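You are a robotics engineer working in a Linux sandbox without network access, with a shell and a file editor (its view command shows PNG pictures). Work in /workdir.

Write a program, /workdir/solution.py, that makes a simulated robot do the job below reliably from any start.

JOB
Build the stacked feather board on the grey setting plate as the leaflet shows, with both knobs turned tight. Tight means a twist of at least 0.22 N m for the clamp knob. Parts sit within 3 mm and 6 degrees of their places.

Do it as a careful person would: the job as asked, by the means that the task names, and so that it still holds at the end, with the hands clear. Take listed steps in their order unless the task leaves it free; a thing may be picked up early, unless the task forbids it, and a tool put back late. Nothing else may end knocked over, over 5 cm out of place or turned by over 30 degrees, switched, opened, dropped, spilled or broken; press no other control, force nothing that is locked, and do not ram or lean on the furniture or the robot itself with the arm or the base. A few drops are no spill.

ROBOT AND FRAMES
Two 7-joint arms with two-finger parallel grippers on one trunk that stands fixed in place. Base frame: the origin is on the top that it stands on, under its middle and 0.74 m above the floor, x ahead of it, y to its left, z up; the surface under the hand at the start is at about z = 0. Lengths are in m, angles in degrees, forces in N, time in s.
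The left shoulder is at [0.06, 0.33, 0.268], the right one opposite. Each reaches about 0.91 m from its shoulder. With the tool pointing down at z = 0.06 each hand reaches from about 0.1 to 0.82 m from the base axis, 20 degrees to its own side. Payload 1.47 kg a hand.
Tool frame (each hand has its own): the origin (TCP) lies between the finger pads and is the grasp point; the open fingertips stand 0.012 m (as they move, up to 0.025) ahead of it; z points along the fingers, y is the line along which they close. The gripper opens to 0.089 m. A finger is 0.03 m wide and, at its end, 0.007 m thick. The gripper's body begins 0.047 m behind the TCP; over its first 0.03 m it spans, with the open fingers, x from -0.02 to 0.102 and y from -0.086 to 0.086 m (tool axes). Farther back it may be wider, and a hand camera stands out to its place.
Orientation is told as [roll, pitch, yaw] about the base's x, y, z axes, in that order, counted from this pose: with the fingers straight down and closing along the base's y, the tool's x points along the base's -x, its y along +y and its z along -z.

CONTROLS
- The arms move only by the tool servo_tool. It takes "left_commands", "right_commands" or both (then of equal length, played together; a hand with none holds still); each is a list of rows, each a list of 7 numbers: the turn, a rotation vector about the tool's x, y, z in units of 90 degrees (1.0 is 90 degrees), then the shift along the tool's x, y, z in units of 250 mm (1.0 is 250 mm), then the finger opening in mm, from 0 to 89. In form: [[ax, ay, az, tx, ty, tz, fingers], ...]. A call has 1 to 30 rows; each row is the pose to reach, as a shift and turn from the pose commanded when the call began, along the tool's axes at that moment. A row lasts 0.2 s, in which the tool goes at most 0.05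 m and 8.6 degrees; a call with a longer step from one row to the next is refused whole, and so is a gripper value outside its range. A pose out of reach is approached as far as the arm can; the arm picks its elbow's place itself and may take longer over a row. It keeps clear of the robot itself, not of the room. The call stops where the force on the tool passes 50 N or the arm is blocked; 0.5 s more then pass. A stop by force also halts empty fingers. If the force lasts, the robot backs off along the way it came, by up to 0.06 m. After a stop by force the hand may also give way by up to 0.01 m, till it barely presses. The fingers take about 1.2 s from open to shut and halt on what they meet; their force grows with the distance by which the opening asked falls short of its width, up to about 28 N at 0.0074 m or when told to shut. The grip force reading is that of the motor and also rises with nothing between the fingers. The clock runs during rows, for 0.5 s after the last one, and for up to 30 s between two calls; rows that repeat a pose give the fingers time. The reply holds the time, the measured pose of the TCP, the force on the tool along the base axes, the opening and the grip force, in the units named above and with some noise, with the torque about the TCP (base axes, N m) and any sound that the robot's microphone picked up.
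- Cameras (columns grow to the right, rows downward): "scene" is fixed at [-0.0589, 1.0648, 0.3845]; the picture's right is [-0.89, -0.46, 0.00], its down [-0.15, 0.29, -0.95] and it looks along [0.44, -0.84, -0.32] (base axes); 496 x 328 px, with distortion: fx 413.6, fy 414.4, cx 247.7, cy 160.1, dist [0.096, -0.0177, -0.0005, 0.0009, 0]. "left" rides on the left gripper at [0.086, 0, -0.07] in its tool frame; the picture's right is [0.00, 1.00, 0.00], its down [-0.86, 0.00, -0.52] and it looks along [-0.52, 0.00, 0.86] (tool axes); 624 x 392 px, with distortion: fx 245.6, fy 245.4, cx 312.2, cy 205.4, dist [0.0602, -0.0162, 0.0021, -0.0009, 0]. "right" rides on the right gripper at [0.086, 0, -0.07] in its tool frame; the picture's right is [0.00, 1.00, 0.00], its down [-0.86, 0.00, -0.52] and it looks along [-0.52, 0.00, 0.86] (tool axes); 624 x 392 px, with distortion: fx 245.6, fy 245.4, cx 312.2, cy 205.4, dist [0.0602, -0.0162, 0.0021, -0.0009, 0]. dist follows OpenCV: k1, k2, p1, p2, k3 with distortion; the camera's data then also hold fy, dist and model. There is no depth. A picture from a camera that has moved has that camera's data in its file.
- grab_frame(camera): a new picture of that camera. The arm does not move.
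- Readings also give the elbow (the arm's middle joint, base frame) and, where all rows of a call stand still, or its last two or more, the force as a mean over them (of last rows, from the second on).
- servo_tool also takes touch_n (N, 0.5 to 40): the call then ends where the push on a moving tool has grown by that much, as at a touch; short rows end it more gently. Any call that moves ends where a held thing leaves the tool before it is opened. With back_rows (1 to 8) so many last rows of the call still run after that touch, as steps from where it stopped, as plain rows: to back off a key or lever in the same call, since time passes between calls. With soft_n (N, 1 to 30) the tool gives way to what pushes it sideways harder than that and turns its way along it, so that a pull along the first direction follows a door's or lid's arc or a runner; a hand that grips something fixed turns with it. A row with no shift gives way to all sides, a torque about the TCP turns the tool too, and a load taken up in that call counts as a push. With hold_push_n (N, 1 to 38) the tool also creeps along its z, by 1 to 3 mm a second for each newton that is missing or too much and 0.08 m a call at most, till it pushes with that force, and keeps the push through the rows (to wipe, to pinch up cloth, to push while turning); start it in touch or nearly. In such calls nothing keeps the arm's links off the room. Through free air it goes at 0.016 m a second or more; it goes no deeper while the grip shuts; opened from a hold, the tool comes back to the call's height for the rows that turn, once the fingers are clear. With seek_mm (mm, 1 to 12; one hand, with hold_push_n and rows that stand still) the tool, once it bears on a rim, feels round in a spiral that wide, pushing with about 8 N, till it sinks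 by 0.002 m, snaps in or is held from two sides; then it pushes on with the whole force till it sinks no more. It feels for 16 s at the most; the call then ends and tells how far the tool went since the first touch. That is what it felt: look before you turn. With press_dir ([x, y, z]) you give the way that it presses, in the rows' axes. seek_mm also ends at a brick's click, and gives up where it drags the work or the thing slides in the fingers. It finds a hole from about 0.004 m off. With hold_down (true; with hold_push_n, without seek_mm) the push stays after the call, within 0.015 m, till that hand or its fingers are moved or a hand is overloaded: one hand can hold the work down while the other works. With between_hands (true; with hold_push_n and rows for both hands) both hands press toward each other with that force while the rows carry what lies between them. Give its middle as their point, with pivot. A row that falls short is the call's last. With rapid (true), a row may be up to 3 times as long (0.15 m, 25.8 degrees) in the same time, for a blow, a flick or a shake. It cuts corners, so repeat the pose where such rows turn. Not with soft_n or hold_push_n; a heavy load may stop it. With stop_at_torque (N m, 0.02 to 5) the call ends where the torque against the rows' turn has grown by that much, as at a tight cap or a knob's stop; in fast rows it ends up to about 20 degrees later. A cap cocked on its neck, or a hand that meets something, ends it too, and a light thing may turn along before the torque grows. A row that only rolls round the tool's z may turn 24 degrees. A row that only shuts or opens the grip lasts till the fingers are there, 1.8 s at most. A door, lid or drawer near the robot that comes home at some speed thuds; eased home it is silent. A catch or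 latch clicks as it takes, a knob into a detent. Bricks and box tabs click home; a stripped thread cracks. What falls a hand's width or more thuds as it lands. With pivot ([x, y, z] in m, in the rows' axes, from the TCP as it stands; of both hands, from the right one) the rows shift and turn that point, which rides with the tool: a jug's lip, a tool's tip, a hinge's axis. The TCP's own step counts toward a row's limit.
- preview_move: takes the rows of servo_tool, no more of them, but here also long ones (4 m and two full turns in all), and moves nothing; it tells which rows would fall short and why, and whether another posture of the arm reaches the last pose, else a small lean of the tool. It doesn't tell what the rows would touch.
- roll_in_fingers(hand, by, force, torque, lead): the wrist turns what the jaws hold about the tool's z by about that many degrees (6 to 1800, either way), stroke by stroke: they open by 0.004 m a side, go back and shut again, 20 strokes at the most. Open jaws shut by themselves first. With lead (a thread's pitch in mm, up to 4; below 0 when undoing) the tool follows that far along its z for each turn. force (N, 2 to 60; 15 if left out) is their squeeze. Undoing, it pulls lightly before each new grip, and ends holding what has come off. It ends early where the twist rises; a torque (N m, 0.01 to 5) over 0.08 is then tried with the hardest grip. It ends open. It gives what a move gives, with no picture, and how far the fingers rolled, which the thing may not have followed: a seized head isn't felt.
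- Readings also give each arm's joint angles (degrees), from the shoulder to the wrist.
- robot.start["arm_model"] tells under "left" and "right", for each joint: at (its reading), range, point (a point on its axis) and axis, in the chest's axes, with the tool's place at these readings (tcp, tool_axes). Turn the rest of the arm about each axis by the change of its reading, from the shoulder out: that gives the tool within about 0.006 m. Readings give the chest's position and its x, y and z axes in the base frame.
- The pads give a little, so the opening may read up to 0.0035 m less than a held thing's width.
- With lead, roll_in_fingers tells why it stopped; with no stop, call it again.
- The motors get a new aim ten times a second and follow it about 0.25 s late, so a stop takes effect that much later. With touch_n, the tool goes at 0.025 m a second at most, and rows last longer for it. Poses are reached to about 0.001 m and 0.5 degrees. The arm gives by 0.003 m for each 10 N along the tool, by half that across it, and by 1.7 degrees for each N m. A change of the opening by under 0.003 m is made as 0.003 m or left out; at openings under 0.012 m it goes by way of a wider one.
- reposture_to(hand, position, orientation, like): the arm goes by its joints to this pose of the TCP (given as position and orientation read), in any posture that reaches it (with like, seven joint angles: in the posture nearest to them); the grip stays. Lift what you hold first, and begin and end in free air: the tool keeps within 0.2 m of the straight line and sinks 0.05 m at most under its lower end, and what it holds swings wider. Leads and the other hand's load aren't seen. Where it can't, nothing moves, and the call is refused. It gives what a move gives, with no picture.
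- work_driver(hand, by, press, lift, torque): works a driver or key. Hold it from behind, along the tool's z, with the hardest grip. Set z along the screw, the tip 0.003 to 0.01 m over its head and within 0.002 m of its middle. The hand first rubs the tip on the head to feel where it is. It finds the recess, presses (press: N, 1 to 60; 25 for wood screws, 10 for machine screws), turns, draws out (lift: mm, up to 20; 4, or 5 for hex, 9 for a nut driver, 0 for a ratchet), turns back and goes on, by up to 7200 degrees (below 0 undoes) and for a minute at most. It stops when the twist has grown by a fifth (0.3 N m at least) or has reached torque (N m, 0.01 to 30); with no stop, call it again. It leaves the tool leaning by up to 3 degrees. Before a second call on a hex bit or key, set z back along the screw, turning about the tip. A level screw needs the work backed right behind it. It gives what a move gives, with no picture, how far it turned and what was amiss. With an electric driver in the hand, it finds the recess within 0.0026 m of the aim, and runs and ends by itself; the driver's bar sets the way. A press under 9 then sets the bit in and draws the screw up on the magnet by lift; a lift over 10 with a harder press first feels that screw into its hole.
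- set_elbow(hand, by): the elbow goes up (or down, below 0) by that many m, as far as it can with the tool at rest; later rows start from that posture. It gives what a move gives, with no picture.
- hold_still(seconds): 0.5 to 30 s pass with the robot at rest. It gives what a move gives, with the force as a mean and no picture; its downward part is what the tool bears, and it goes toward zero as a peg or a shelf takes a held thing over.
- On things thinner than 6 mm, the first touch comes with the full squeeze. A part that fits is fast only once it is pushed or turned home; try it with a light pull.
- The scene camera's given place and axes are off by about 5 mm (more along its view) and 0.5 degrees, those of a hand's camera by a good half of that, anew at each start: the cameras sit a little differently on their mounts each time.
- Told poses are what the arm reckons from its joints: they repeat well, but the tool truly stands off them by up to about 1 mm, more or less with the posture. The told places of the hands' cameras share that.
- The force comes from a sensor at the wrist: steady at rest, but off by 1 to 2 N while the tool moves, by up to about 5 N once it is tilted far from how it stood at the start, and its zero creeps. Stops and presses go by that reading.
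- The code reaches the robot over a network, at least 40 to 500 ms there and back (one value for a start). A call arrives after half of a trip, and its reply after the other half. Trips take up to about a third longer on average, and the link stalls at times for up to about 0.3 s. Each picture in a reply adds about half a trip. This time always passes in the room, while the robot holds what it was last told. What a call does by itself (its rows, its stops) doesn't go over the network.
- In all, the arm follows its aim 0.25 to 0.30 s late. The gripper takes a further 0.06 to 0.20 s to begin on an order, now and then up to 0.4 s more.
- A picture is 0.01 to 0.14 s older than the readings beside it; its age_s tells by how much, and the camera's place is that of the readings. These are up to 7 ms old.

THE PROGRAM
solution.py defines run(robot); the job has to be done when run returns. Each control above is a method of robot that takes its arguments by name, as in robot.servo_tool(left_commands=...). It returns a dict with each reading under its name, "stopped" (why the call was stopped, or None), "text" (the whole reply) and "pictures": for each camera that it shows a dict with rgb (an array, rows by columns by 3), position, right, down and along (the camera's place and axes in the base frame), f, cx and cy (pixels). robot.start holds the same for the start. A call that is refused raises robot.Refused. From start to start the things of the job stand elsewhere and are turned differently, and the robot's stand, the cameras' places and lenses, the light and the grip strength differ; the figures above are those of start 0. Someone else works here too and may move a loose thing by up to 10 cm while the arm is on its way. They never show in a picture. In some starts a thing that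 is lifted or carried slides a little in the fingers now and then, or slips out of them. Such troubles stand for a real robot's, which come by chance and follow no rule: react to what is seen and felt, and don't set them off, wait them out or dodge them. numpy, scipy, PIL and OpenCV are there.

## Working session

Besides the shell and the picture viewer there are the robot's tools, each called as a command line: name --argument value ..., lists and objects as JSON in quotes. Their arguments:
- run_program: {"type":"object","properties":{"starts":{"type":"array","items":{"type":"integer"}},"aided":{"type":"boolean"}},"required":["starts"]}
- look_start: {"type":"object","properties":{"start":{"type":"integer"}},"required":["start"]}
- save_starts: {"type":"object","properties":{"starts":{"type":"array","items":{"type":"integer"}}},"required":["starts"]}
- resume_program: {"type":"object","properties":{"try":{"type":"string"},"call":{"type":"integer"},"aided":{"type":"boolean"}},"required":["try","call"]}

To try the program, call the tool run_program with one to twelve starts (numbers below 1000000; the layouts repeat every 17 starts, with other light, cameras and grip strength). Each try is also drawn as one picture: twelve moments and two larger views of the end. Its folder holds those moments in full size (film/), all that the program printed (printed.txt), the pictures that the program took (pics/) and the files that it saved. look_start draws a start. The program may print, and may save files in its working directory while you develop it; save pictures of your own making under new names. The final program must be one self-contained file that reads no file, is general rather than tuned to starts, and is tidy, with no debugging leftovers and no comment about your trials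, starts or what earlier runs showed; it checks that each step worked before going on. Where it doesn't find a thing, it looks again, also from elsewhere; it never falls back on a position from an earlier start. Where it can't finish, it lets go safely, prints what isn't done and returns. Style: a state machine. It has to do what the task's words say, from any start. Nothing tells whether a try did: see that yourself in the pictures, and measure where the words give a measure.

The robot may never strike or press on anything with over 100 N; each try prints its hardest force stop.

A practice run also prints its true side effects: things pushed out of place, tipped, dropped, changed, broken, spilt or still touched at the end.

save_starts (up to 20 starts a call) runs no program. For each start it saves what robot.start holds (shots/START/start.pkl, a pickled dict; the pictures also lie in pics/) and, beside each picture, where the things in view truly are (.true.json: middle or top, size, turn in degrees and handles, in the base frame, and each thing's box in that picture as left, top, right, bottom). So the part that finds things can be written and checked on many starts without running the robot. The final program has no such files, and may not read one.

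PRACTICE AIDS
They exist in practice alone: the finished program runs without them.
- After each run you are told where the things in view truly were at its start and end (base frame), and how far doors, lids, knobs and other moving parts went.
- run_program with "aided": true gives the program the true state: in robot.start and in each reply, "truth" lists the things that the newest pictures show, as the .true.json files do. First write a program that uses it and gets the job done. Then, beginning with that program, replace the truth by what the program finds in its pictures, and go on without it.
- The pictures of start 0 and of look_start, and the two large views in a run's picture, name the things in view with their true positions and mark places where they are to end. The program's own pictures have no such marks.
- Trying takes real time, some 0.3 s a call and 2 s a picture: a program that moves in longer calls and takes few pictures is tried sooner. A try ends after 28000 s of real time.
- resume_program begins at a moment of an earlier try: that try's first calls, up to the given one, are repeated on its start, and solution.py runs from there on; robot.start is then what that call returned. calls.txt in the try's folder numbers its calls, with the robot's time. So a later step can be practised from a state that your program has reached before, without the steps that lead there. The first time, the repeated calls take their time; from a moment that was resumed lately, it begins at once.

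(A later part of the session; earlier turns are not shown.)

View /workdir/v/a.png

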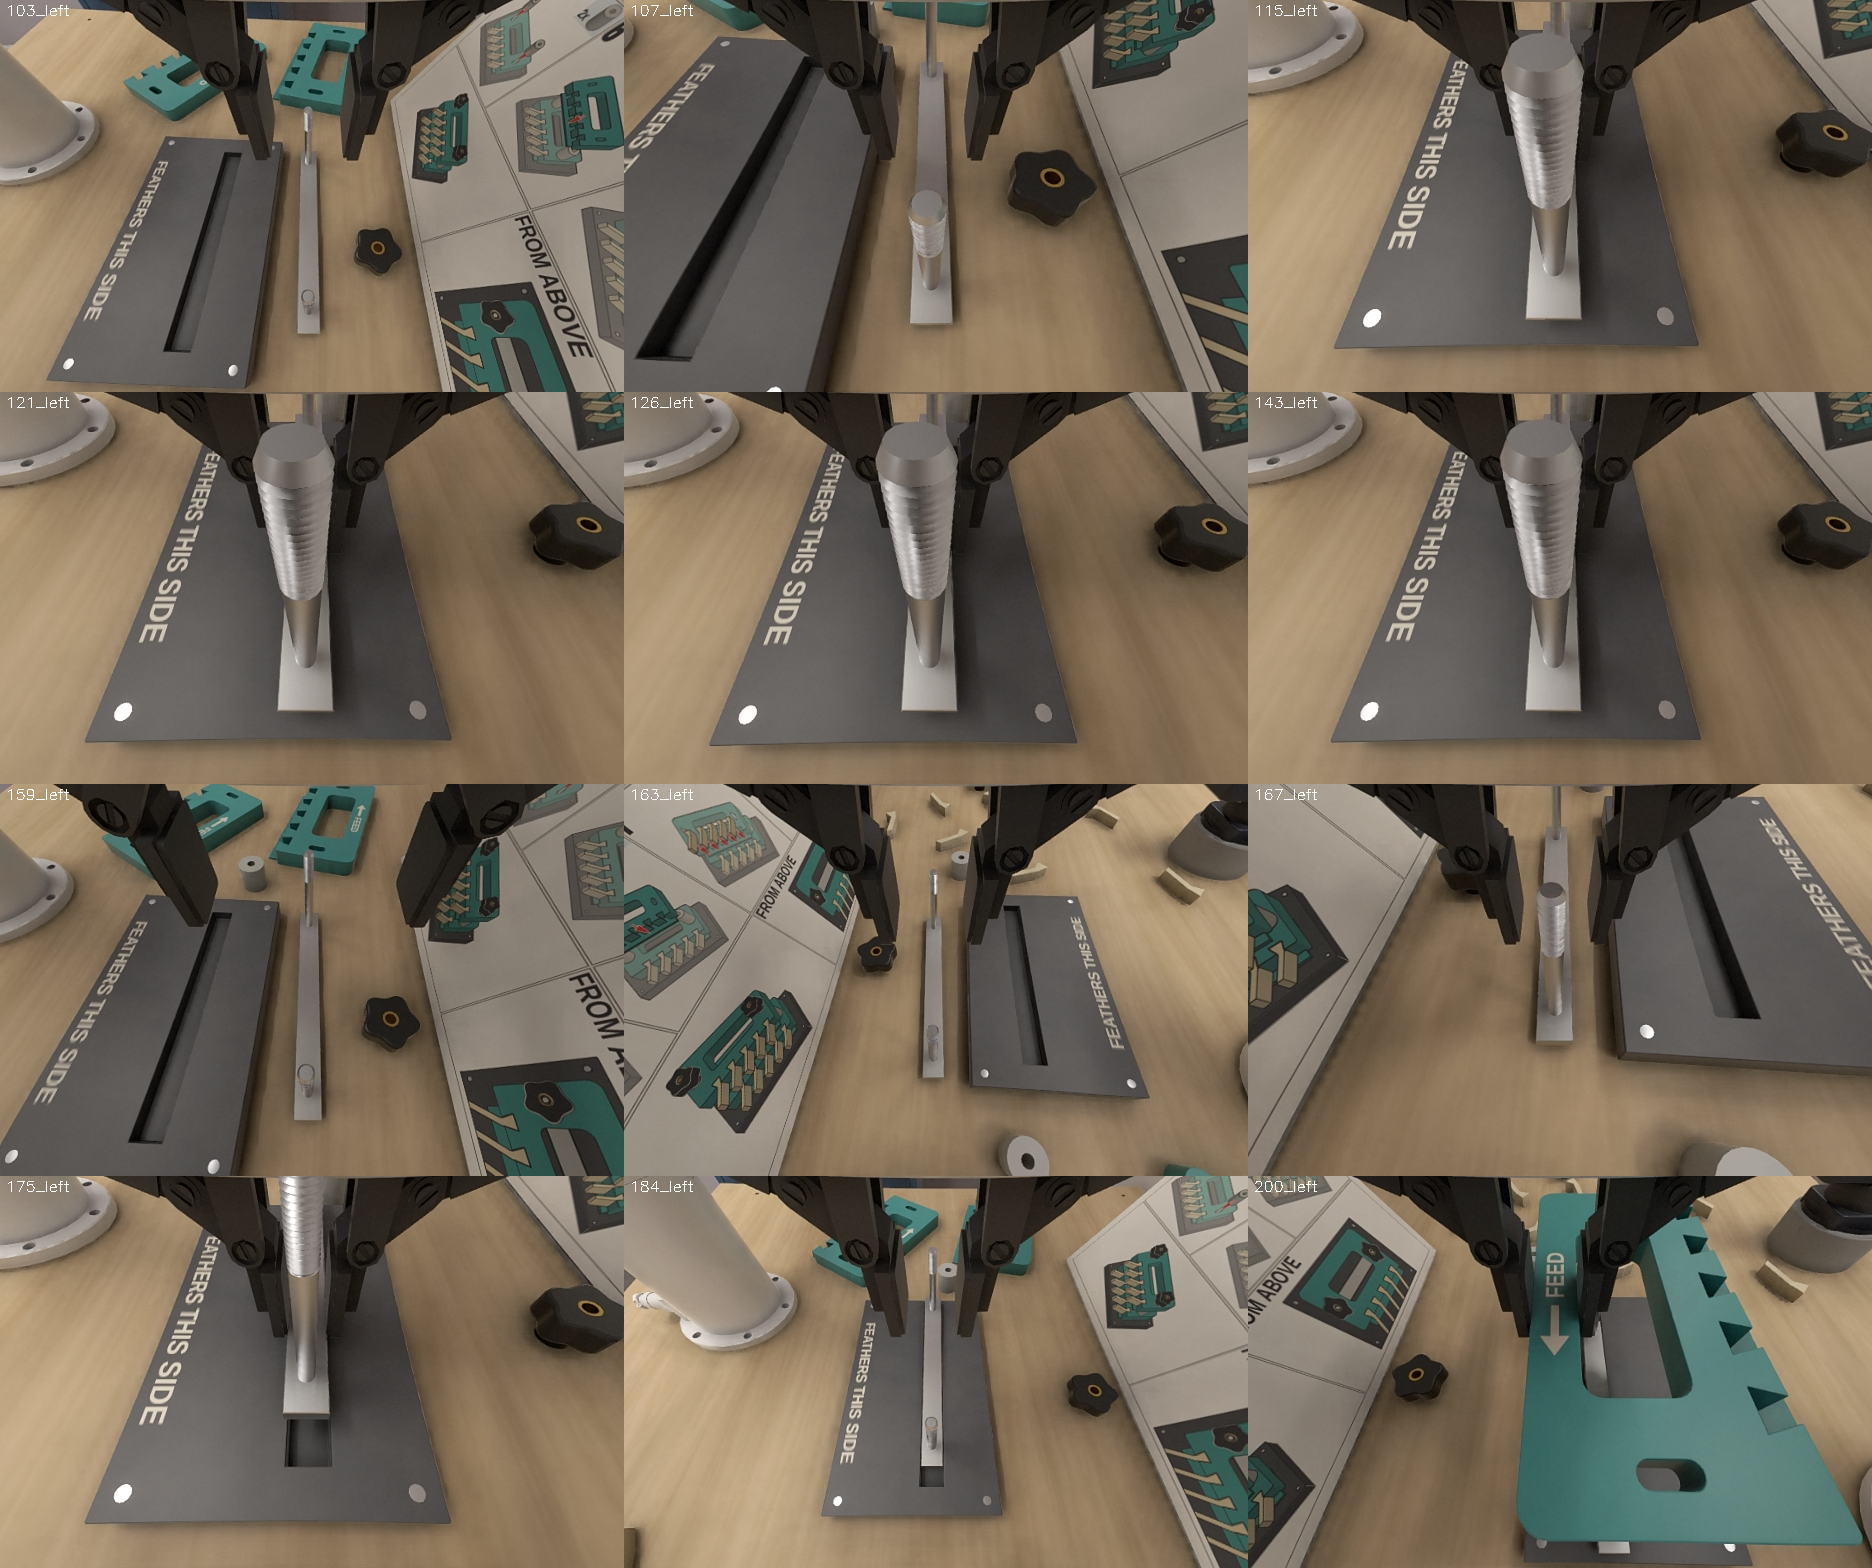

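```bash
cd /workdir; cat src/b_parts.py src/c_vision.py
```

```text
# ------------------------------------------------------------------ the parts
# A part's frame lies in its underside. Seen from the feathers' side, x runs to the right and y away.

class Shape:
    """A part as its top face: outline and holes in mm, with the bulk that the hands must avoid."""

    def __init__(self, name, outline, height, holes=(), period=360, grain=1.5, bulk=(), yaws=None):
        self.name, self.outline, self.holes = name, np.array(outline, float), list(holes)
        self.height, self.period, self.grain = height * MM, period, grain * MM
        self.edges = np.vstack([rim(self.outline, height, grain * 0.8)]
                               + [rim(hole, height, grain * 0.8, True) for hole in holes])
        self.radius = norm(self.outline).max() * MM
        self.bulk = list(bulk)
        self.yaws = yaws or range(0, max(period, 1), 4 if self.radius > 0.05 else 8)


def block(x, y, z, width, depth, height, yaw=0.0, rounding=0.0):
    """A box given in mm by its middle and size: its frame, half sizes and the rounding around it."""
    return flat(x * MM, y * MM, z * MM, yaw), np.array([width, depth, height]) * MM / 2, rounding * MM


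STUD_X = (-78.0, 78.0)
STUD_TOP = 89 * MM
POCKET_X = (-56.0, -24.0, 8.0, 40.0, 72.0)
GROOVE = flat(0, 15 * MM, 9 * MM)

PLATE = Shape("plate", oblong(229.6, 139.6), 18,
              [oblong(191.2, 20.3, 0, 0, 15)] + [circle(3.1, x, y) for x in (-105, 105) for y in (-59, 59)], 360, 4,
              [block(0, 0, 9, 230, 140, 18)], range(-178, 0, 4))
LEAFLET = Shape("leaflet", oblong(420, 60, 0, 0, 30), 0, (), 360, 5,
                [(pose((0, 0.078, 0.133), (60, 0, 0)), np.array([0.21, 0.155, 0.0]), 0.008),
                 block(0, 135, 45, 420, 115, 90, 0, 8)], range(-120, -58, 2))
BAR = Shape("mitre bar", oblong(189.7, 18.7), 9, (), 180, 2,
            [block(0, 0, 4.5, 190, 19, 9)] + [block(x, 0, 45, 0, 0, 82, 0, 4) for x in STUD_X])
BODY = Shape("body", np.vstack([oblong(190, 97, 10, 0, -0.5)[:12], oblong(190, 97, 3, 0, -0.5)[12:18],
                                [(x + dx, y) for x in POCKET_X
                                 for dx, y in ((-5.1, -49), (-8.8, -35.6), (8.8, -35.6), (5.1, -49))],
                                oblong(190, 97, 3, 0, -0.5)[18:]]), 19,
             [oblong(104, 42, 8, 0, 5)] + [oblong(9, 21, 4.49, x) for x in STUD_X], 360, 2.5,
             [block(0, 37, 9.5, 190, 22, 19), block(0, -32.5, 9.5, 190, 33, 19),
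              block(-73.5, -0.5, 9.5, 43, 97, 19), block(73.5, -0.5, 9.5, 43, 97, 19)])
FEATHER = Shape("feather", [(8, 13), (-8, 13), (-4.5, 0), (-4.5, -2), (-24.1, -36), (-15.1, -36),
                            (4.5, -2), (4.5, 0)], 16, (), 360, 1.2,
                [block(0, 6, 8, 14, 14, 16), block(-9.8, -19, 8, 8, 42, 16, -30)])
SPACER = Shape("spacer", circle(14), 28, [circle(4.35)], 0, 1.2, [block(0, 0, 14, 0, 0, 0, 0, 17)])
_LOBES = np.radians(np.arange(0, 360, 4))
KNOB = Shape("knob", (19.5 + 2.4 * np.cos(5 * _LOBES))[:, None]
             * np.column_stack([np.cos(_LOBES), np.sin(_LOBES)]), 25, [circle(6.2)], 72, 1.2,
             [block(0, 0, 14, 16, 16, 0, 0, 13)])
KNOB_RING = rim(KNOB.holes[0], 25, 0.6)
KNOB_ON_ITS_HEAD = np.vstack([rim(KNOB.outline, 13, 0.96), rim(KNOB.holes[0], 25, 0.96, True)])
NEEDED = {BAR: 1, BODY: 2, FEATHER: 10, SPACER: 2, KNOB: 2}


# ------------------------------------------------------------------ the hand

def tip_reach(opening):
    """How far the fingertips stand ahead of the TCP at an opening in mm."""
    return np.sqrt(0.055 ** 2 - (opening * MM / 2 - 0.009) ** 2) - 0.030


def finger_boxes(opening):
    """Corners of boxes around the fingers and their links in the tool's frame."""
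    half, tip = opening * MM / 2, tip_reach(opening)
    return [np.array(list(itertools.product((-0.0165, 0.0165), (side * (half + inner), side * (half + outer)),
                                            (tip - low, tip - high))))
            for side in (1, -1)
            for inner, outer, low, high in ((-0.001, 0.008, -0.001, 0.04), (0.0, 0.015, 0.011, 0.04),
                                            (-0.002, 0.024, 0.036, 0.06), (0.0, 0.05, 0.055, 0.085))]


# ------------------------------------------------------------------ pictures

def camera_frame(picture):
    T = np.eye(4)
    axes = np.column_stack([picture["right"], picture["down"], picture["along"]])
    T[:3, :3] = Rotation.from_matrix(axes).as_matrix()
    T[:3, 3] = picture["position"]
    return T


class View:
    """A picture of a hand's camera, with the tool's pose and a mask of what is hidden in it."""

    def __init__(self, picture, tool, mount, opening):
        self.rgb = picture["rgb"].astype(np.float32)
        self.focal = np.array([picture["f"], picture["fy"]])
        self.centre = np.array([picture["cx"], picture["cy"]])
        self.dist = picture["dist"]
        self.tool, self.mount = tool, mount
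        self.hidden = self.covered([apply(tool, box) for box in finger_boxes(opening)], 3)
        self.hidden[:3] = self.hidden[-3:] = self.hidden[:, :3] = self.hidden[:, -3:] = True

    @property
    def camera(self):
        return self.tool @ self.mount

    def tint(self):
        return against_wood(self.rgb)

    def pixels(self, points):
        """Where points given in the camera's frame show; those far outside the view go off the picture."""
        depth = np.maximum(points[..., 2], 0.003)
        x, y = np.clip(points[..., 0] / depth, -1.9, 1.9), np.clip(points[..., 1] / depth, -1.5, 1.5)
        k1, k2, p1, p2, k3 = self.dist
        r2 = x * x + y * y
        k = 1 + r2 * (k1 + r2 * (k2 + r2 * k3))
        return np.stack([x * k + 2 * p1 * x * y + p2 * (r2 + 2 * x * x),
                         y * k + 2 * p2 * x * y + p1 * (r2 + 2 * y * y)], -1) * self.focal + self.centre

    def project(self, points):
        return self.pixels(apply(inv(self.camera), points))

    def colours(self, pixels):
        grid = pixels.astype(np.float32)
        return np.maximum(cv2.remap(self.rgb, grid[..., 0], grid[..., 1], cv2.INTER_CUBIC), 0)

    def shows(self, pixels):
        rows, columns = self.hidden.shape
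        return ~self.hidden[np.clip(pixels[..., 1].round(), 0, rows - 1).astype(int),
                            np.clip(pixels[..., 0].round(), 0, columns - 1).astype(int)]

    def covered(self, solids, margin):
        """The pixels that convex solids cover, each given by its corners."""
        cover = np.zeros(self.rgb.shape[:2], np.uint8)
        for corners in solids:
            hull = cv2.convexHull(self.project(corners).round().astype(np.int32))
            cv2.fillConvexPoly(cover, hull, 1)
            cv2.polylines(cover, [hull], True, 1, max(2 * margin, 1))
        return cover > 0

    def showing(self, solids):
        """The pixels whose rays meet one of the solids above the table."""
        rows, columns = self.hidden.shape
        pixels = np.stack(np.meshgrid(np.arange(0.5, columns, 2), np.arange(0.5, rows, 2)), -1)
        distorted = ((pixels - self.centre) / self.focal).reshape(-1, 1, 2)
        rays = cv2.undistortPoints(distorted, np.eye(3), np.array(self.dist))
        rays, eye = cv2.convertPointsToHomogeneous(rays)[:, 0] @ self.camera[:3, :3].T, self.camera[:3, 3]
        met = solids.meet(eye, rays, eye[2] / np.maximum(-rays[:, 2], 0.01))
        return met.reshape(pixels.shape[:2]).repeat(2, 0).repeat(2, 1)

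    def without(self, pixels):
        view = copy.copy(self)
        view.hidden = self.hidden | pixels
        return view


# ------------------------------------------------------------------ fitting edges

def trace_edges(view, in_camera, edges, reach, broad):
    """Searches across each edge sample for the place where the face's colour ends.

    A broad face ends at the first other colour, so that the fringe of its shadow is not taken for it.
    Returns the pixels found, the search directions, which samples are in sight and which were found."""
    points = apply(in_camera, edges[:, :3])
    outward = edges[:, 3:] @ in_camera[:3, :3].T
    at = view.pixels(points)
    along = view.pixels(points + 1e-4 * np.cross(in_camera[:3, 2], outward)) - at
    along /= np.maximum(norm(along), 1e-9)[:, None]
    across = np.column_stack([along[:, 1], -along[:, 0]])
    across *= np.sign(((view.pixels(points + 1e-4 * outward) - at) * across).sum(1))[:, None]
    seen = view.shows(at - reach * across) & view.shows(at + reach * across)
    if seen.sum() < 5:
        return at, across, seen, np.zeros_like(seen)
    steps = np.arange(-reach - 3, reach + 3.1, 0.5)
    line = at[:, None] + across[:, None] * steps[:, None]
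    profile = sum(view.colours(line + k * along[:, None]) for k in (-1, 0, 1)) / 3
    change = norm(profile[:, 7:-3] - profile[:, 3:-7])
    inner, steps = np.log(profile[:, :-10] + 8), steps[5:-5]
    within = max(0, len(steps) // 2 - 3)
    unlike = norm(inner - np.median(inner[seen, within], axis=0))
    if broad:
        unlike[:, within:] = np.maximum.accumulate(unlike[:, within:], axis=1)
    merit = np.sqrt(change) * np.exp(-0.5 * (unlike / 0.45) ** 2 - 0.5 * (steps / reach) ** 2)
    row, i = np.arange(len(at)), merit[:, 1:-1].argmax(1) + 1
    for _ in range(3):
        i = np.clip(i + (change[row, i + 1] > change[row, i]) - (change[row, i - 1] > change[row, i]),
                    1, len(steps) - 2)
    before, peak, after = change[row, i - 1], change[row, i], change[row, i + 1]
    offset = steps[i] + 0.25 * np.clip((before - after) / np.minimum(before - 2 * peak + after, -1e-6), -2, 2)
    return at + across * offset[:, None], across, seen, seen & (peak > 9) & (np.abs(offset) < reach)


def align(sightings, place, count, reaches, broad):
    """Finds the `count` unknowns, each of unit spread, that lay edge models on their pictures.

    sightings are pairs of a view and edges; place(x) gives for each the model's frame in the camera's.
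    Returns the unknowns, the share of the edge in sight and the share of that which matches."""
    x = np.zeros(count)
    for reach in reaches:
        traced = [trace_edges(view, T, edges, reach, broad) for (view, edges), T in zip(sightings, place(x))]

        def misfit(y):
            return np.concatenate([((view.pixels(apply(T, edges[found, :3])) - at[found]) * across[found]).sum(1)
                                   for (view, edges), T, (at, across, _, found)
                                   in zip(sightings, place(y), traced)])

        for _ in range(3):
            error = misfit(x)
            slope = np.column_stack([(misfit(x + 0.01 * e) - error) / 0.01 for e in np.eye(count)])
            weight = 1 / (1 + (error / (0.2 * reach)) ** 2) ** 1.5 / 0.6 ** 2
            x = x - np.linalg.solve(slope.T @ (slope * weight[:, None]) + np.eye(count),
                                    slope.T @ (weight * error) + x)
    seen = np.concatenate([t[2] for t in traced])
    return x, seen.mean(), (np.abs(misfit(x)) < 0.7).sum() / max(seen.sum(), 8)


Fit = collections.namedtuple("Fit", "pose seen match")


def fit(sightings, guess, spread, reaches=(5, 3, 2, 1.5), axes=np.eye(4), broad=False):
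    """Refines a pose; spread says how far it may be off along (mm) and about (degrees) axes that ride with it."""
    spread = np.array(spread, float)
    free = np.flatnonzero(spread)
    to_cameras = [inv(view.camera) for view, _ in sightings]

    def moved(x):
        change = np.zeros(6)
        change[free] = x * spread[free]
        return guess @ axes @ pose(change[:3] * MM, change[3:]) @ inv(axes)

    x, seen, match = align(sightings, lambda y: [T @ moved(y) for T in to_cameras], len(free), reaches, broad)
    return Fit(moved(x), seen, match)


def facing(view, T, edges):
    """Which edge samples of a part at T lie on a side that is turned toward the camera."""
    return ((apply(inv(T), view.camera[:3, 3]) - edges[:, :3]) * edges[:, 3:]).sum(1) > 0


def silhouette(view, shape, T):
    """The edges along which a held part stands out.

    Those of a feather's head or a spacer are the far ones of its top and the near ones above its lead-in."""
    if shape is KNOB:
        return [KNOB_RING]
    if shape not in (FEATHER, SPACER):
        return [shape.edges]
    top, low = (rim(shape.outline, z, 0.6) for z in (shape.height / MM, 1.6 * (shape is FEATHER)))
    head, near = (top[:, 1] > 0) | (shape is SPACER), facing(view, T, top)
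    return [top[head & ~near], low[head & near]]


# ------------------------------------------------------------------ finding parts on the table

def between(value, low, high, soft):
    return np.clip(np.minimum(value - low, high - value) / soft + 0.5, 0, 1)


def colour_range(*bounds):
    """A test of how well tints lie within bounds, each given as low, high and softness."""
    return lambda *tint: np.prod([between(value, *bound) for value, bound in zip(tint, bounds)], axis=0)


WOOD = colour_range((-0.7, 0.3, 0.01), (-0.06, 0.06, 0.01), (-0.09, 0.09, 0.01))
PAPER = colour_range((-0.25, 2, 0.01), (0.06, 0.3, 0.01), (0.1, 0.45, 0.01))
GREY = colour_range((-1.2, -0.1, 0.2), (0.03, 0.4, 0.05), (0.13, 0.5, 0.08))
BLACK = colour_range((-5, -0.8, 0.3), (-0.1, 0.4, 0.1))
LOOKS = {  # a part's colour, and the least stencil score and edge match at which it counts as found
    PLATE: (GREY, 0.7, 0.3),
    BAR: (colour_range((-0.4, 0.8, 0.15), (0.03, 0.3, 0.05), (0.13, 0.45, 0.08)), 0.6, 0.6),
    BODY: (colour_range((-5, 5, 1), (0.42, 3, 0.2), (0.0, 0.45, 0.1)), 0.33, 0.55),
    FEATHER: (colour_range((0.08, 0.9, 0.14), (0.04, 0.2, 0.05), (0.0, 0.18, 0.05)), 0.33, 0.86),
    SPACER: (colour_range((-0.15, 0.8, 0.2), (0.06, 0.3, 0.05), (0.16, 0.45, 0.08)), 0.33, 0.75),
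    KNOB: (lambda *tint: np.maximum(BLACK(*tint), GREY(*tint)), 0.33, 0.55),
}


def tints(rgb):
    """Lightness, green over red and blue over green, as logarithms."""
    log = np.log(rgb + 4)
    return np.stack([log.mean(-1), log[..., 1] - log[..., 0], log[..., 2] - log[..., 1]], -1)


def against_wood(rgb):
    """The picture's tints less those of the bare table near each pixel."""
    tint = tints(cv2.GaussianBlur(rgb, (0, 0), 0.6))
    small = cv2.resize(tint, None, fx=0.25, fy=0.25, interpolation=cv2.INTER_AREA)
    warmth = -small[..., 1] - small[..., 2]
    lit = (small[..., 0] > 3.9) & (warmth < 0.85)
    usual = np.median(small[lit & (warmth >= np.percentile(warmth[lit], 93) - 0.1)], axis=0)
    bare = ((np.abs(small[..., 1] - usual[1]) < 0.065) & (np.abs(small[..., 2] - usual[2]) < 0.08)
            & (small[..., 0] > usual[0] - 0.7)).astype(np.float32)
    total, weight = 1e-5 * usual, 1e-5
    for width, share in ((7, 1), (25, 0.03)):
        total = total + share * cv2.GaussianBlur(small * bare[..., None], (0, 0), width)
        weight = weight + share * cv2.GaussianBlur(bare, (0, 0), width)[..., None]
    return tint - cv2.resize((total / weight).astype(np.float32), tint.shape[1::-1])


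def plan_view(view, image, cells):
    """The image's values at a grid of places, and which of them are in sight."""
    pixels = view.project(cells).astype(np.float32)
    return cv2.remap(image.astype(np.float32), pixels[..., 0], pixels[..., 1], cv2.INTER_LINEAR), view.shows(pixels)


def grid(low, high, height, grain):
    xs, ys = (np.arange(a, b, grain) for a, b in zip(low, high))
    return np.stack(np.meshgrid(xs, ys, [height]), -1)[:, :, 0]


@functools.lru_cache(None)
def stencil(shape, yaw):
    """Weights that reward the part's colour on its top face and punish it just outside."""
    size = int(shape.radius / shape.grain) + 5
    face = np.zeros((2 * size + 1,) * 2, np.uint8)
    for k, outline in enumerate([shape.outline] + (shape.holes if shape is not PLATE else [])):
        corners = apply(flat(0, 0, 0, yaw), lift(outline, 0))[:, :2] / shape.grain + size
        cv2.fillPoly(face, [(corners * 16).round().astype(np.int32)], int(k == 0), shift=4)
    ring = cv2.dilate(face, np.ones((3, 3), np.uint8), iterations=3) - face
    return ((4 if shape is LEAFLET else 1) * face / face.sum() - ring / ring.sum()).astype(np.float32)


def best_places(image, cells, shape, least):
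    """Where the shape's stencil suits a plan view: pairs of pose and score, the best first."""
    best, best_yaw = np.zeros_like(image), np.zeros_like(image)
    for yaw in shape.yaws:
        score = cv2.filter2D(image, -1, stencil(shape, yaw), borderType=cv2.BORDER_CONSTANT)
        best_yaw[score > best] = yaw
        best = np.maximum(best, score)
    peaks = np.argwhere((best > least) & (best == ndimage.maximum_filter(best, int(shape.radius / shape.grain))))
    return [(flat(*cells[row, column, :2], 0, best_yaw[row, column]), best[row, column])
            for row, column in sorted(peaks, key=lambda cell: -best[tuple(cell)])[:20]]


def detect(view, shape, middle, span):
    """The upright parts of one shape on the table within `span` of `middle`: pairs of pose and match."""
    colour, least_score, least_match = LOOKS[shape]
    cells = grid(middle - span - shape.radius, middle + span + shape.radius, shape.height, shape.grain)
    image, visible = plan_view(view, colour(*np.moveaxis(view.tint, -1, 0)), cells)
    spread, found = (3, 3, 0, 0, 0, 5 if shape.period else 0), []
    for guess, _ in best_places(image * visible, cells, shape, least_score):
        guesses = [guess] + [guess @ flat(0, y * MM, 0, 180) for y in (-6, 3) if shape is BODY]
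        result = max((fit([(view, shape.edges)], T, spread) for T in guesses), key=lambda f: f.match)
        rival = fit([(view, KNOB_ON_ITS_HEAD)], result.pose, spread, (7, 5, 3, 2, 1.5)).match if shape is KNOB else 0
        if result.seen > 0.85 and result.match > max(least_match, rival) and all(
                apart(result.pose, T) > 0.6 * shape.radius for T, _ in found):
            found.append((result.pose, result.match))
    return found


# ------------------------------------------------------------------ finding parts that have fallen

def skin_of(prisms, step):
    """Even samples over upright prisms (outline, low, high in mm): rows of position and outward direction."""
    def within(outline, point):
        return cv2.pointPolygonTest(outline.astype(np.float32), point[:2], False) > 0

    rows = []
    for outline, low, high in prisms:
        cells = grid(outline.min(0) + step / 2, outline.max(0), 0, step).reshape(-1, 3)[:, :2]
        inside = [cell for cell in cells if within(outline, cell)]
        rows += [np.hstack([lift(inside, z), [outward] * len(inside)]) for z, outward in ((low, -UP), (high, UP))]
        rows += [rim(outline, z, step) for z in np.arange(low + step / 2, high, step)]
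    rows = np.vstack(rows)
    return rows[[not any(low < point[2] < high and within(outline, point) for outline, low, high in prisms)
                 for point in rows[:, :3] / MM + rows[:, 3:] / 2]]


SKINS = {
    BAR: skin_of([(BAR.outline, 0, 9)] + [(circle(4, x), 9, 89) for x in STUD_X], 4.5),
    BODY: skin_of([(oblong(190, 22, 0, 0, 37), 0, 19), (oblong(190, 33, 0, 0, -32.5), 0, 19)]
                  + [(oblong(43, 42, 0, x, 5), 0, 19) for x in (-73.5, 73.5)], 10),
    FEATHER: skin_of([(FEATHER.outline, 0, 16)], 2.67),
    SPACER: skin_of([(SPACER.outline, 0, 28)], 4),
    KNOB: skin_of([(KNOB.outline, 12, 25), (circle(10.5), 0, 12)], 4),
}
RESTS = {  # the directions of a part's own frame that can point down when it lies at rest, from upright to upside down
    BAR: [-UP, (0, 1, 0), (0, -1, 0)],
    BODY: [-UP, UP],
    FEATHER: [-UP, (0.87, -0.5, 0), (-0.95, 0.31, 0), (0, 1, 0), UP],
    SPACER: [-UP, UP, (1, 0, 0)],
    KNOB: [-UP, (0.68, 0.5, -0.53), (0.81, 0.59, 0), UP],
}


def colour_mask(view, shape):
    return cv2.GaussianBlur(LOOKS[shape][0](*np.moveaxis(view.tint, -1, 0)).astype(np.float32), (0, 0), 1.5)


def colour_patches(views, shape, cells):
    """The places of a grid at which two views or more show a patch of the part's colour: pairs of vote and place."""
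    values, visible = np.array([plan_view(view, colour_mask(view, shape), cells) for view in views]).swapaxes(0, 1)
    agreed = np.where(visible, values, 1).min(0) * (visible.sum(0) >= 2)
    votes = ndimage.gaussian_filter(agreed, 2) - ndimage.gaussian_filter(agreed, 10)
    peaks = (votes > 0.13) & (votes == ndimage.maximum_filter(votes, 15))
    return list(zip(votes[peaks], cells[peaks]))


def lying_pose(views, shape, spot):
    """The pose in which a part, on something as high as `spot` and near it, best explains the patches of its colour.

    The steep faces of a pale part seldom show that colour. Returns the pose, and its match less that around it."""
    skin, masks, random = SKINS[shape], [colour_mask(view, shape) for view in views], np.random.default_rng(0)
    middle, steep = skin[:, :3].mean(0), 1 if shape in (KNOB, BODY) else 0.1

    def weigh(places, turns):
        points, normals = (rows @ turns.swapaxes(1, 2) for rows in (skin[:, :3] - middle, skin[:, 3:]))
        places = places - UP * points[..., 2].min(1)[:, None]
        points, up = points + places[:, None], np.interp(normals[..., 2], (0.5, 0.7), (steep, 1))
        score = full = 0
        for view, mask in zip(views, masks):
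            colour, visible = plan_view(view, mask, points)
            rays = view.camera[:3, 3] - points
            area = visible * np.maximum((rays * normals).sum(-1) / norm(rays), 0)
            score = score + (area * (colour * (0.3 + 0.7 * up) - (1 - colour) * 0.8 * up)).sum(1)
            full = full + (area * up).sum(1)
        return score, score / np.maximum(full, 0.12 * len(skin)), places

    def climb(place, turn, rounds, tipping):
        for share in rounds:
            jitter = np.vstack([np.zeros(6), random.normal(size=(24, 6))]) * share
            places = np.abs(UP * (place + jitter[:, :3] * 0.008 * tipping)) + (1, 1, 0) * (
                place + jitter[:, :3] * 0.2 * shape.radius)
            turns = Rotation.from_rotvec(jitter[:, 3:] * (0.3 * tipping, 0.3 * tipping, 0.25)).as_matrix() @ turn
            scores = weigh(places, turns)[0]
            place, turn = places[scores.argmax()], turns[scores.argmax()]
        return scores.max(), place, turn

    def best(guesses, count):
        return sorted(guesses, key=lambda guess: -guess[0])[:count]

    guesses = [climb(spot, flat(0, 0, 0, yaw)[:3, :3] @ swing(down, -UP)[:3, :3], (1, 1, 0.6), False)
               for down in RESTS[shape] for yaw in range(0, 360, 30)]
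    guesses = best([climb(*guess[1:], np.geomspace(0.5, 0.08, 6), False) for guess in best(guesses, 16)], 5)
    tipped = best([climb(*guess[1:], np.geomspace(1, 0.1, 20), True) for guess in guesses], 1)[0]
    _, place, turn = tipped if tipped[0] > 1.12 * guesses[0][0] else guesses[0]
    if shape is SPACER:
        axis = turn[:, 2] * np.copysign(1, turn[2, 2])
        turn = (flat(0, 0, 0, np.degrees(np.arctan2(axis[1], axis[0])))
                @ pose(turn=(0, np.degrees(np.arccos(min(axis[2], 1))), 0)))[:3, :3]
    _, match, places = weigh(place[None], turn[None])
    T = pose(places[0], Rotation.from_matrix(turn).as_rotvec(degrees=True)) @ pose(-middle)
    solid = [apply(T, skin[:, :3])]
    around = np.concatenate([mask[view.covered(solid, 10) & ~view.covered(solid, 4) & ~view.hidden]
                             for view, mask in zip(views, masks)])
    print("     match %.2f around %.2f" % (match[0], around.mean()), apply(T, middle)) if globals().get("VERBOSE") else 0  #dbg
    return T, match[0] - around.sum() / (len(around) + 1)
```

```bash
cd /workdir; cat src/a_geometry.py
```

```text
"""Builds the stacked feather board on the grey setting plate.

The leaflet's order: the mitre bar into the groove, a body over its studs, five feathers, two spacers,
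the second body, five more feathers, and the two clamp knobs turned tight.

The parts are found and measured by fitting their outlines to the pictures of the hands' cameras.
The work is done by the state machine `Job`:

    seek_plate -> survey -> choose -> approach -> take -> carry -> line_up -> enter -> lower -> check -> choose
    a knob:                       ... enter -> start_thread -> find_axis -> screw -> check
    a part that is hard to get:   ... carry -> set_down -> choose
    a body that lies askew:       choose -> square_up -> check
    a part that is missing:       choose -> search, hunt -> examine -> choose
    any fault:                    recover -> choose; after too many, give_up
    nothing left to do:           choose -> finish
"""

import collections
import contextlib
import copy
import functools
import itertools

import cv2
import numpy as np
from scipy import ndimage
from scipy.spatial.transform import Rotation

MM = 0.001
UP = np.array([0.0, 0.0, 1.0])
DOWN = np.diag([-1.0, 1.0, -1.0, 1.0])


# ------------------------------------------------------------------ frames (4 x 4 matrices)

def pose(position=(0, 0, 0), turn=(0, 0, 0)):
    """The frame at a position, turned by a rotation vector in degrees."""
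    T = np.eye(4)
    T[:3, :3] = cv2.Rodrigues(np.radians(np.array(turn, float)))[0]
    T[:3, 3] = position
    return T


def flat(x, y, z=0.0, yaw=0.0):
    return pose((x, y, z), (0, 0, yaw))


def raised(T, height):
    return flat(0, 0, height) @ T


def swing(direction, to):
    """The shortest turn that takes one direction to another."""
    axis = np.cross(direction, to) + (1e-9, 0, 0)
    return pose(turn=axis / norm(axis) * np.degrees(np.arctan2(norm(axis), np.dot(direction, to))))


def inv(T):
    return np.linalg.inv(T)


def apply(T, points):
    return np.asarray(points, float) @ T[:3, :3].T + T[:3, 3]


def turn_of(T):
    return Rotation.from_matrix(T[:3, :3]).as_rotvec(degrees=True)


def yaw_of(T):
    return np.degrees(np.arctan2(T[1, 0], T[0, 0]))


def tilt_of(T):
    return np.degrees(np.arccos(min(1.0, abs(T[2, 2]))))


def wrap(angle, period=360.0):
    return (angle + period / 2) % period - period / 2


def norm(v):
    return np.linalg.norm(v, axis=-1)


def apart(A, B):
    """The level distance between two frames."""
    return norm(A[:2, 3] - B[:2, 3])


# ------------------------------------------------------------------ outlines (in mm)

def oblong(width, depth, radius=0.0, x=0.0, y=0.0):
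    """The corners of a rectangle with rounded corners, counterclockwise."""
    points = []
    for k, (sx, sy) in enumerate(((1, 1), (-1, 1), (-1, -1), (1, -1))):
        for a in np.radians(90 * k + np.linspace(0, 90, 6 if radius else 1)):
            points.append((x + sx * (width / 2 - radius) + radius * np.cos(a),
                           y + sy * (depth / 2 - radius) + radius * np.sin(a)))
    return np.array(points)


def circle(radius, x=0.0, y=0.0):
    a = np.radians(np.arange(0, 360, 7.5))
    return np.column_stack([x + radius * np.cos(a), y + radius * np.sin(a)])


def lift(outline, z):
    """An outline in mm as points in m at the height z (mm)."""
    return np.column_stack([outline, np.full(len(outline), z)]) * MM


def rim(outline, z, step, hole=False):
    """Samples along the edge of a level face: rows of position and direction out of the face."""
    a, b = outline, np.roll(outline, -1, axis=0)
    length = norm(b - a)
    end = np.cumsum(length)
    at = np.arange(step / 2, end[-1], step)
    i = np.searchsorted(end, at)
    along = (b - a)[i] / length[i, None]
    points = b[i] - along * (end[i] - at)[:, None]
    outward = np.column_stack([along[:, 1], -along[:, 0], np.zeros(len(i))]) * (-1 if hole else 1)
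    directions = (b - a) / np.maximum(length, 1e-9)[:, None]
    corners = a[(directions * np.roll(directions, 1, axis=0)).sum(1) < 0.7]
    clear = np.all(norm(points[:, None] - corners[None]) > 1.2, axis=1)
    return np.hstack([lift(points, z), outward])[clear]
```

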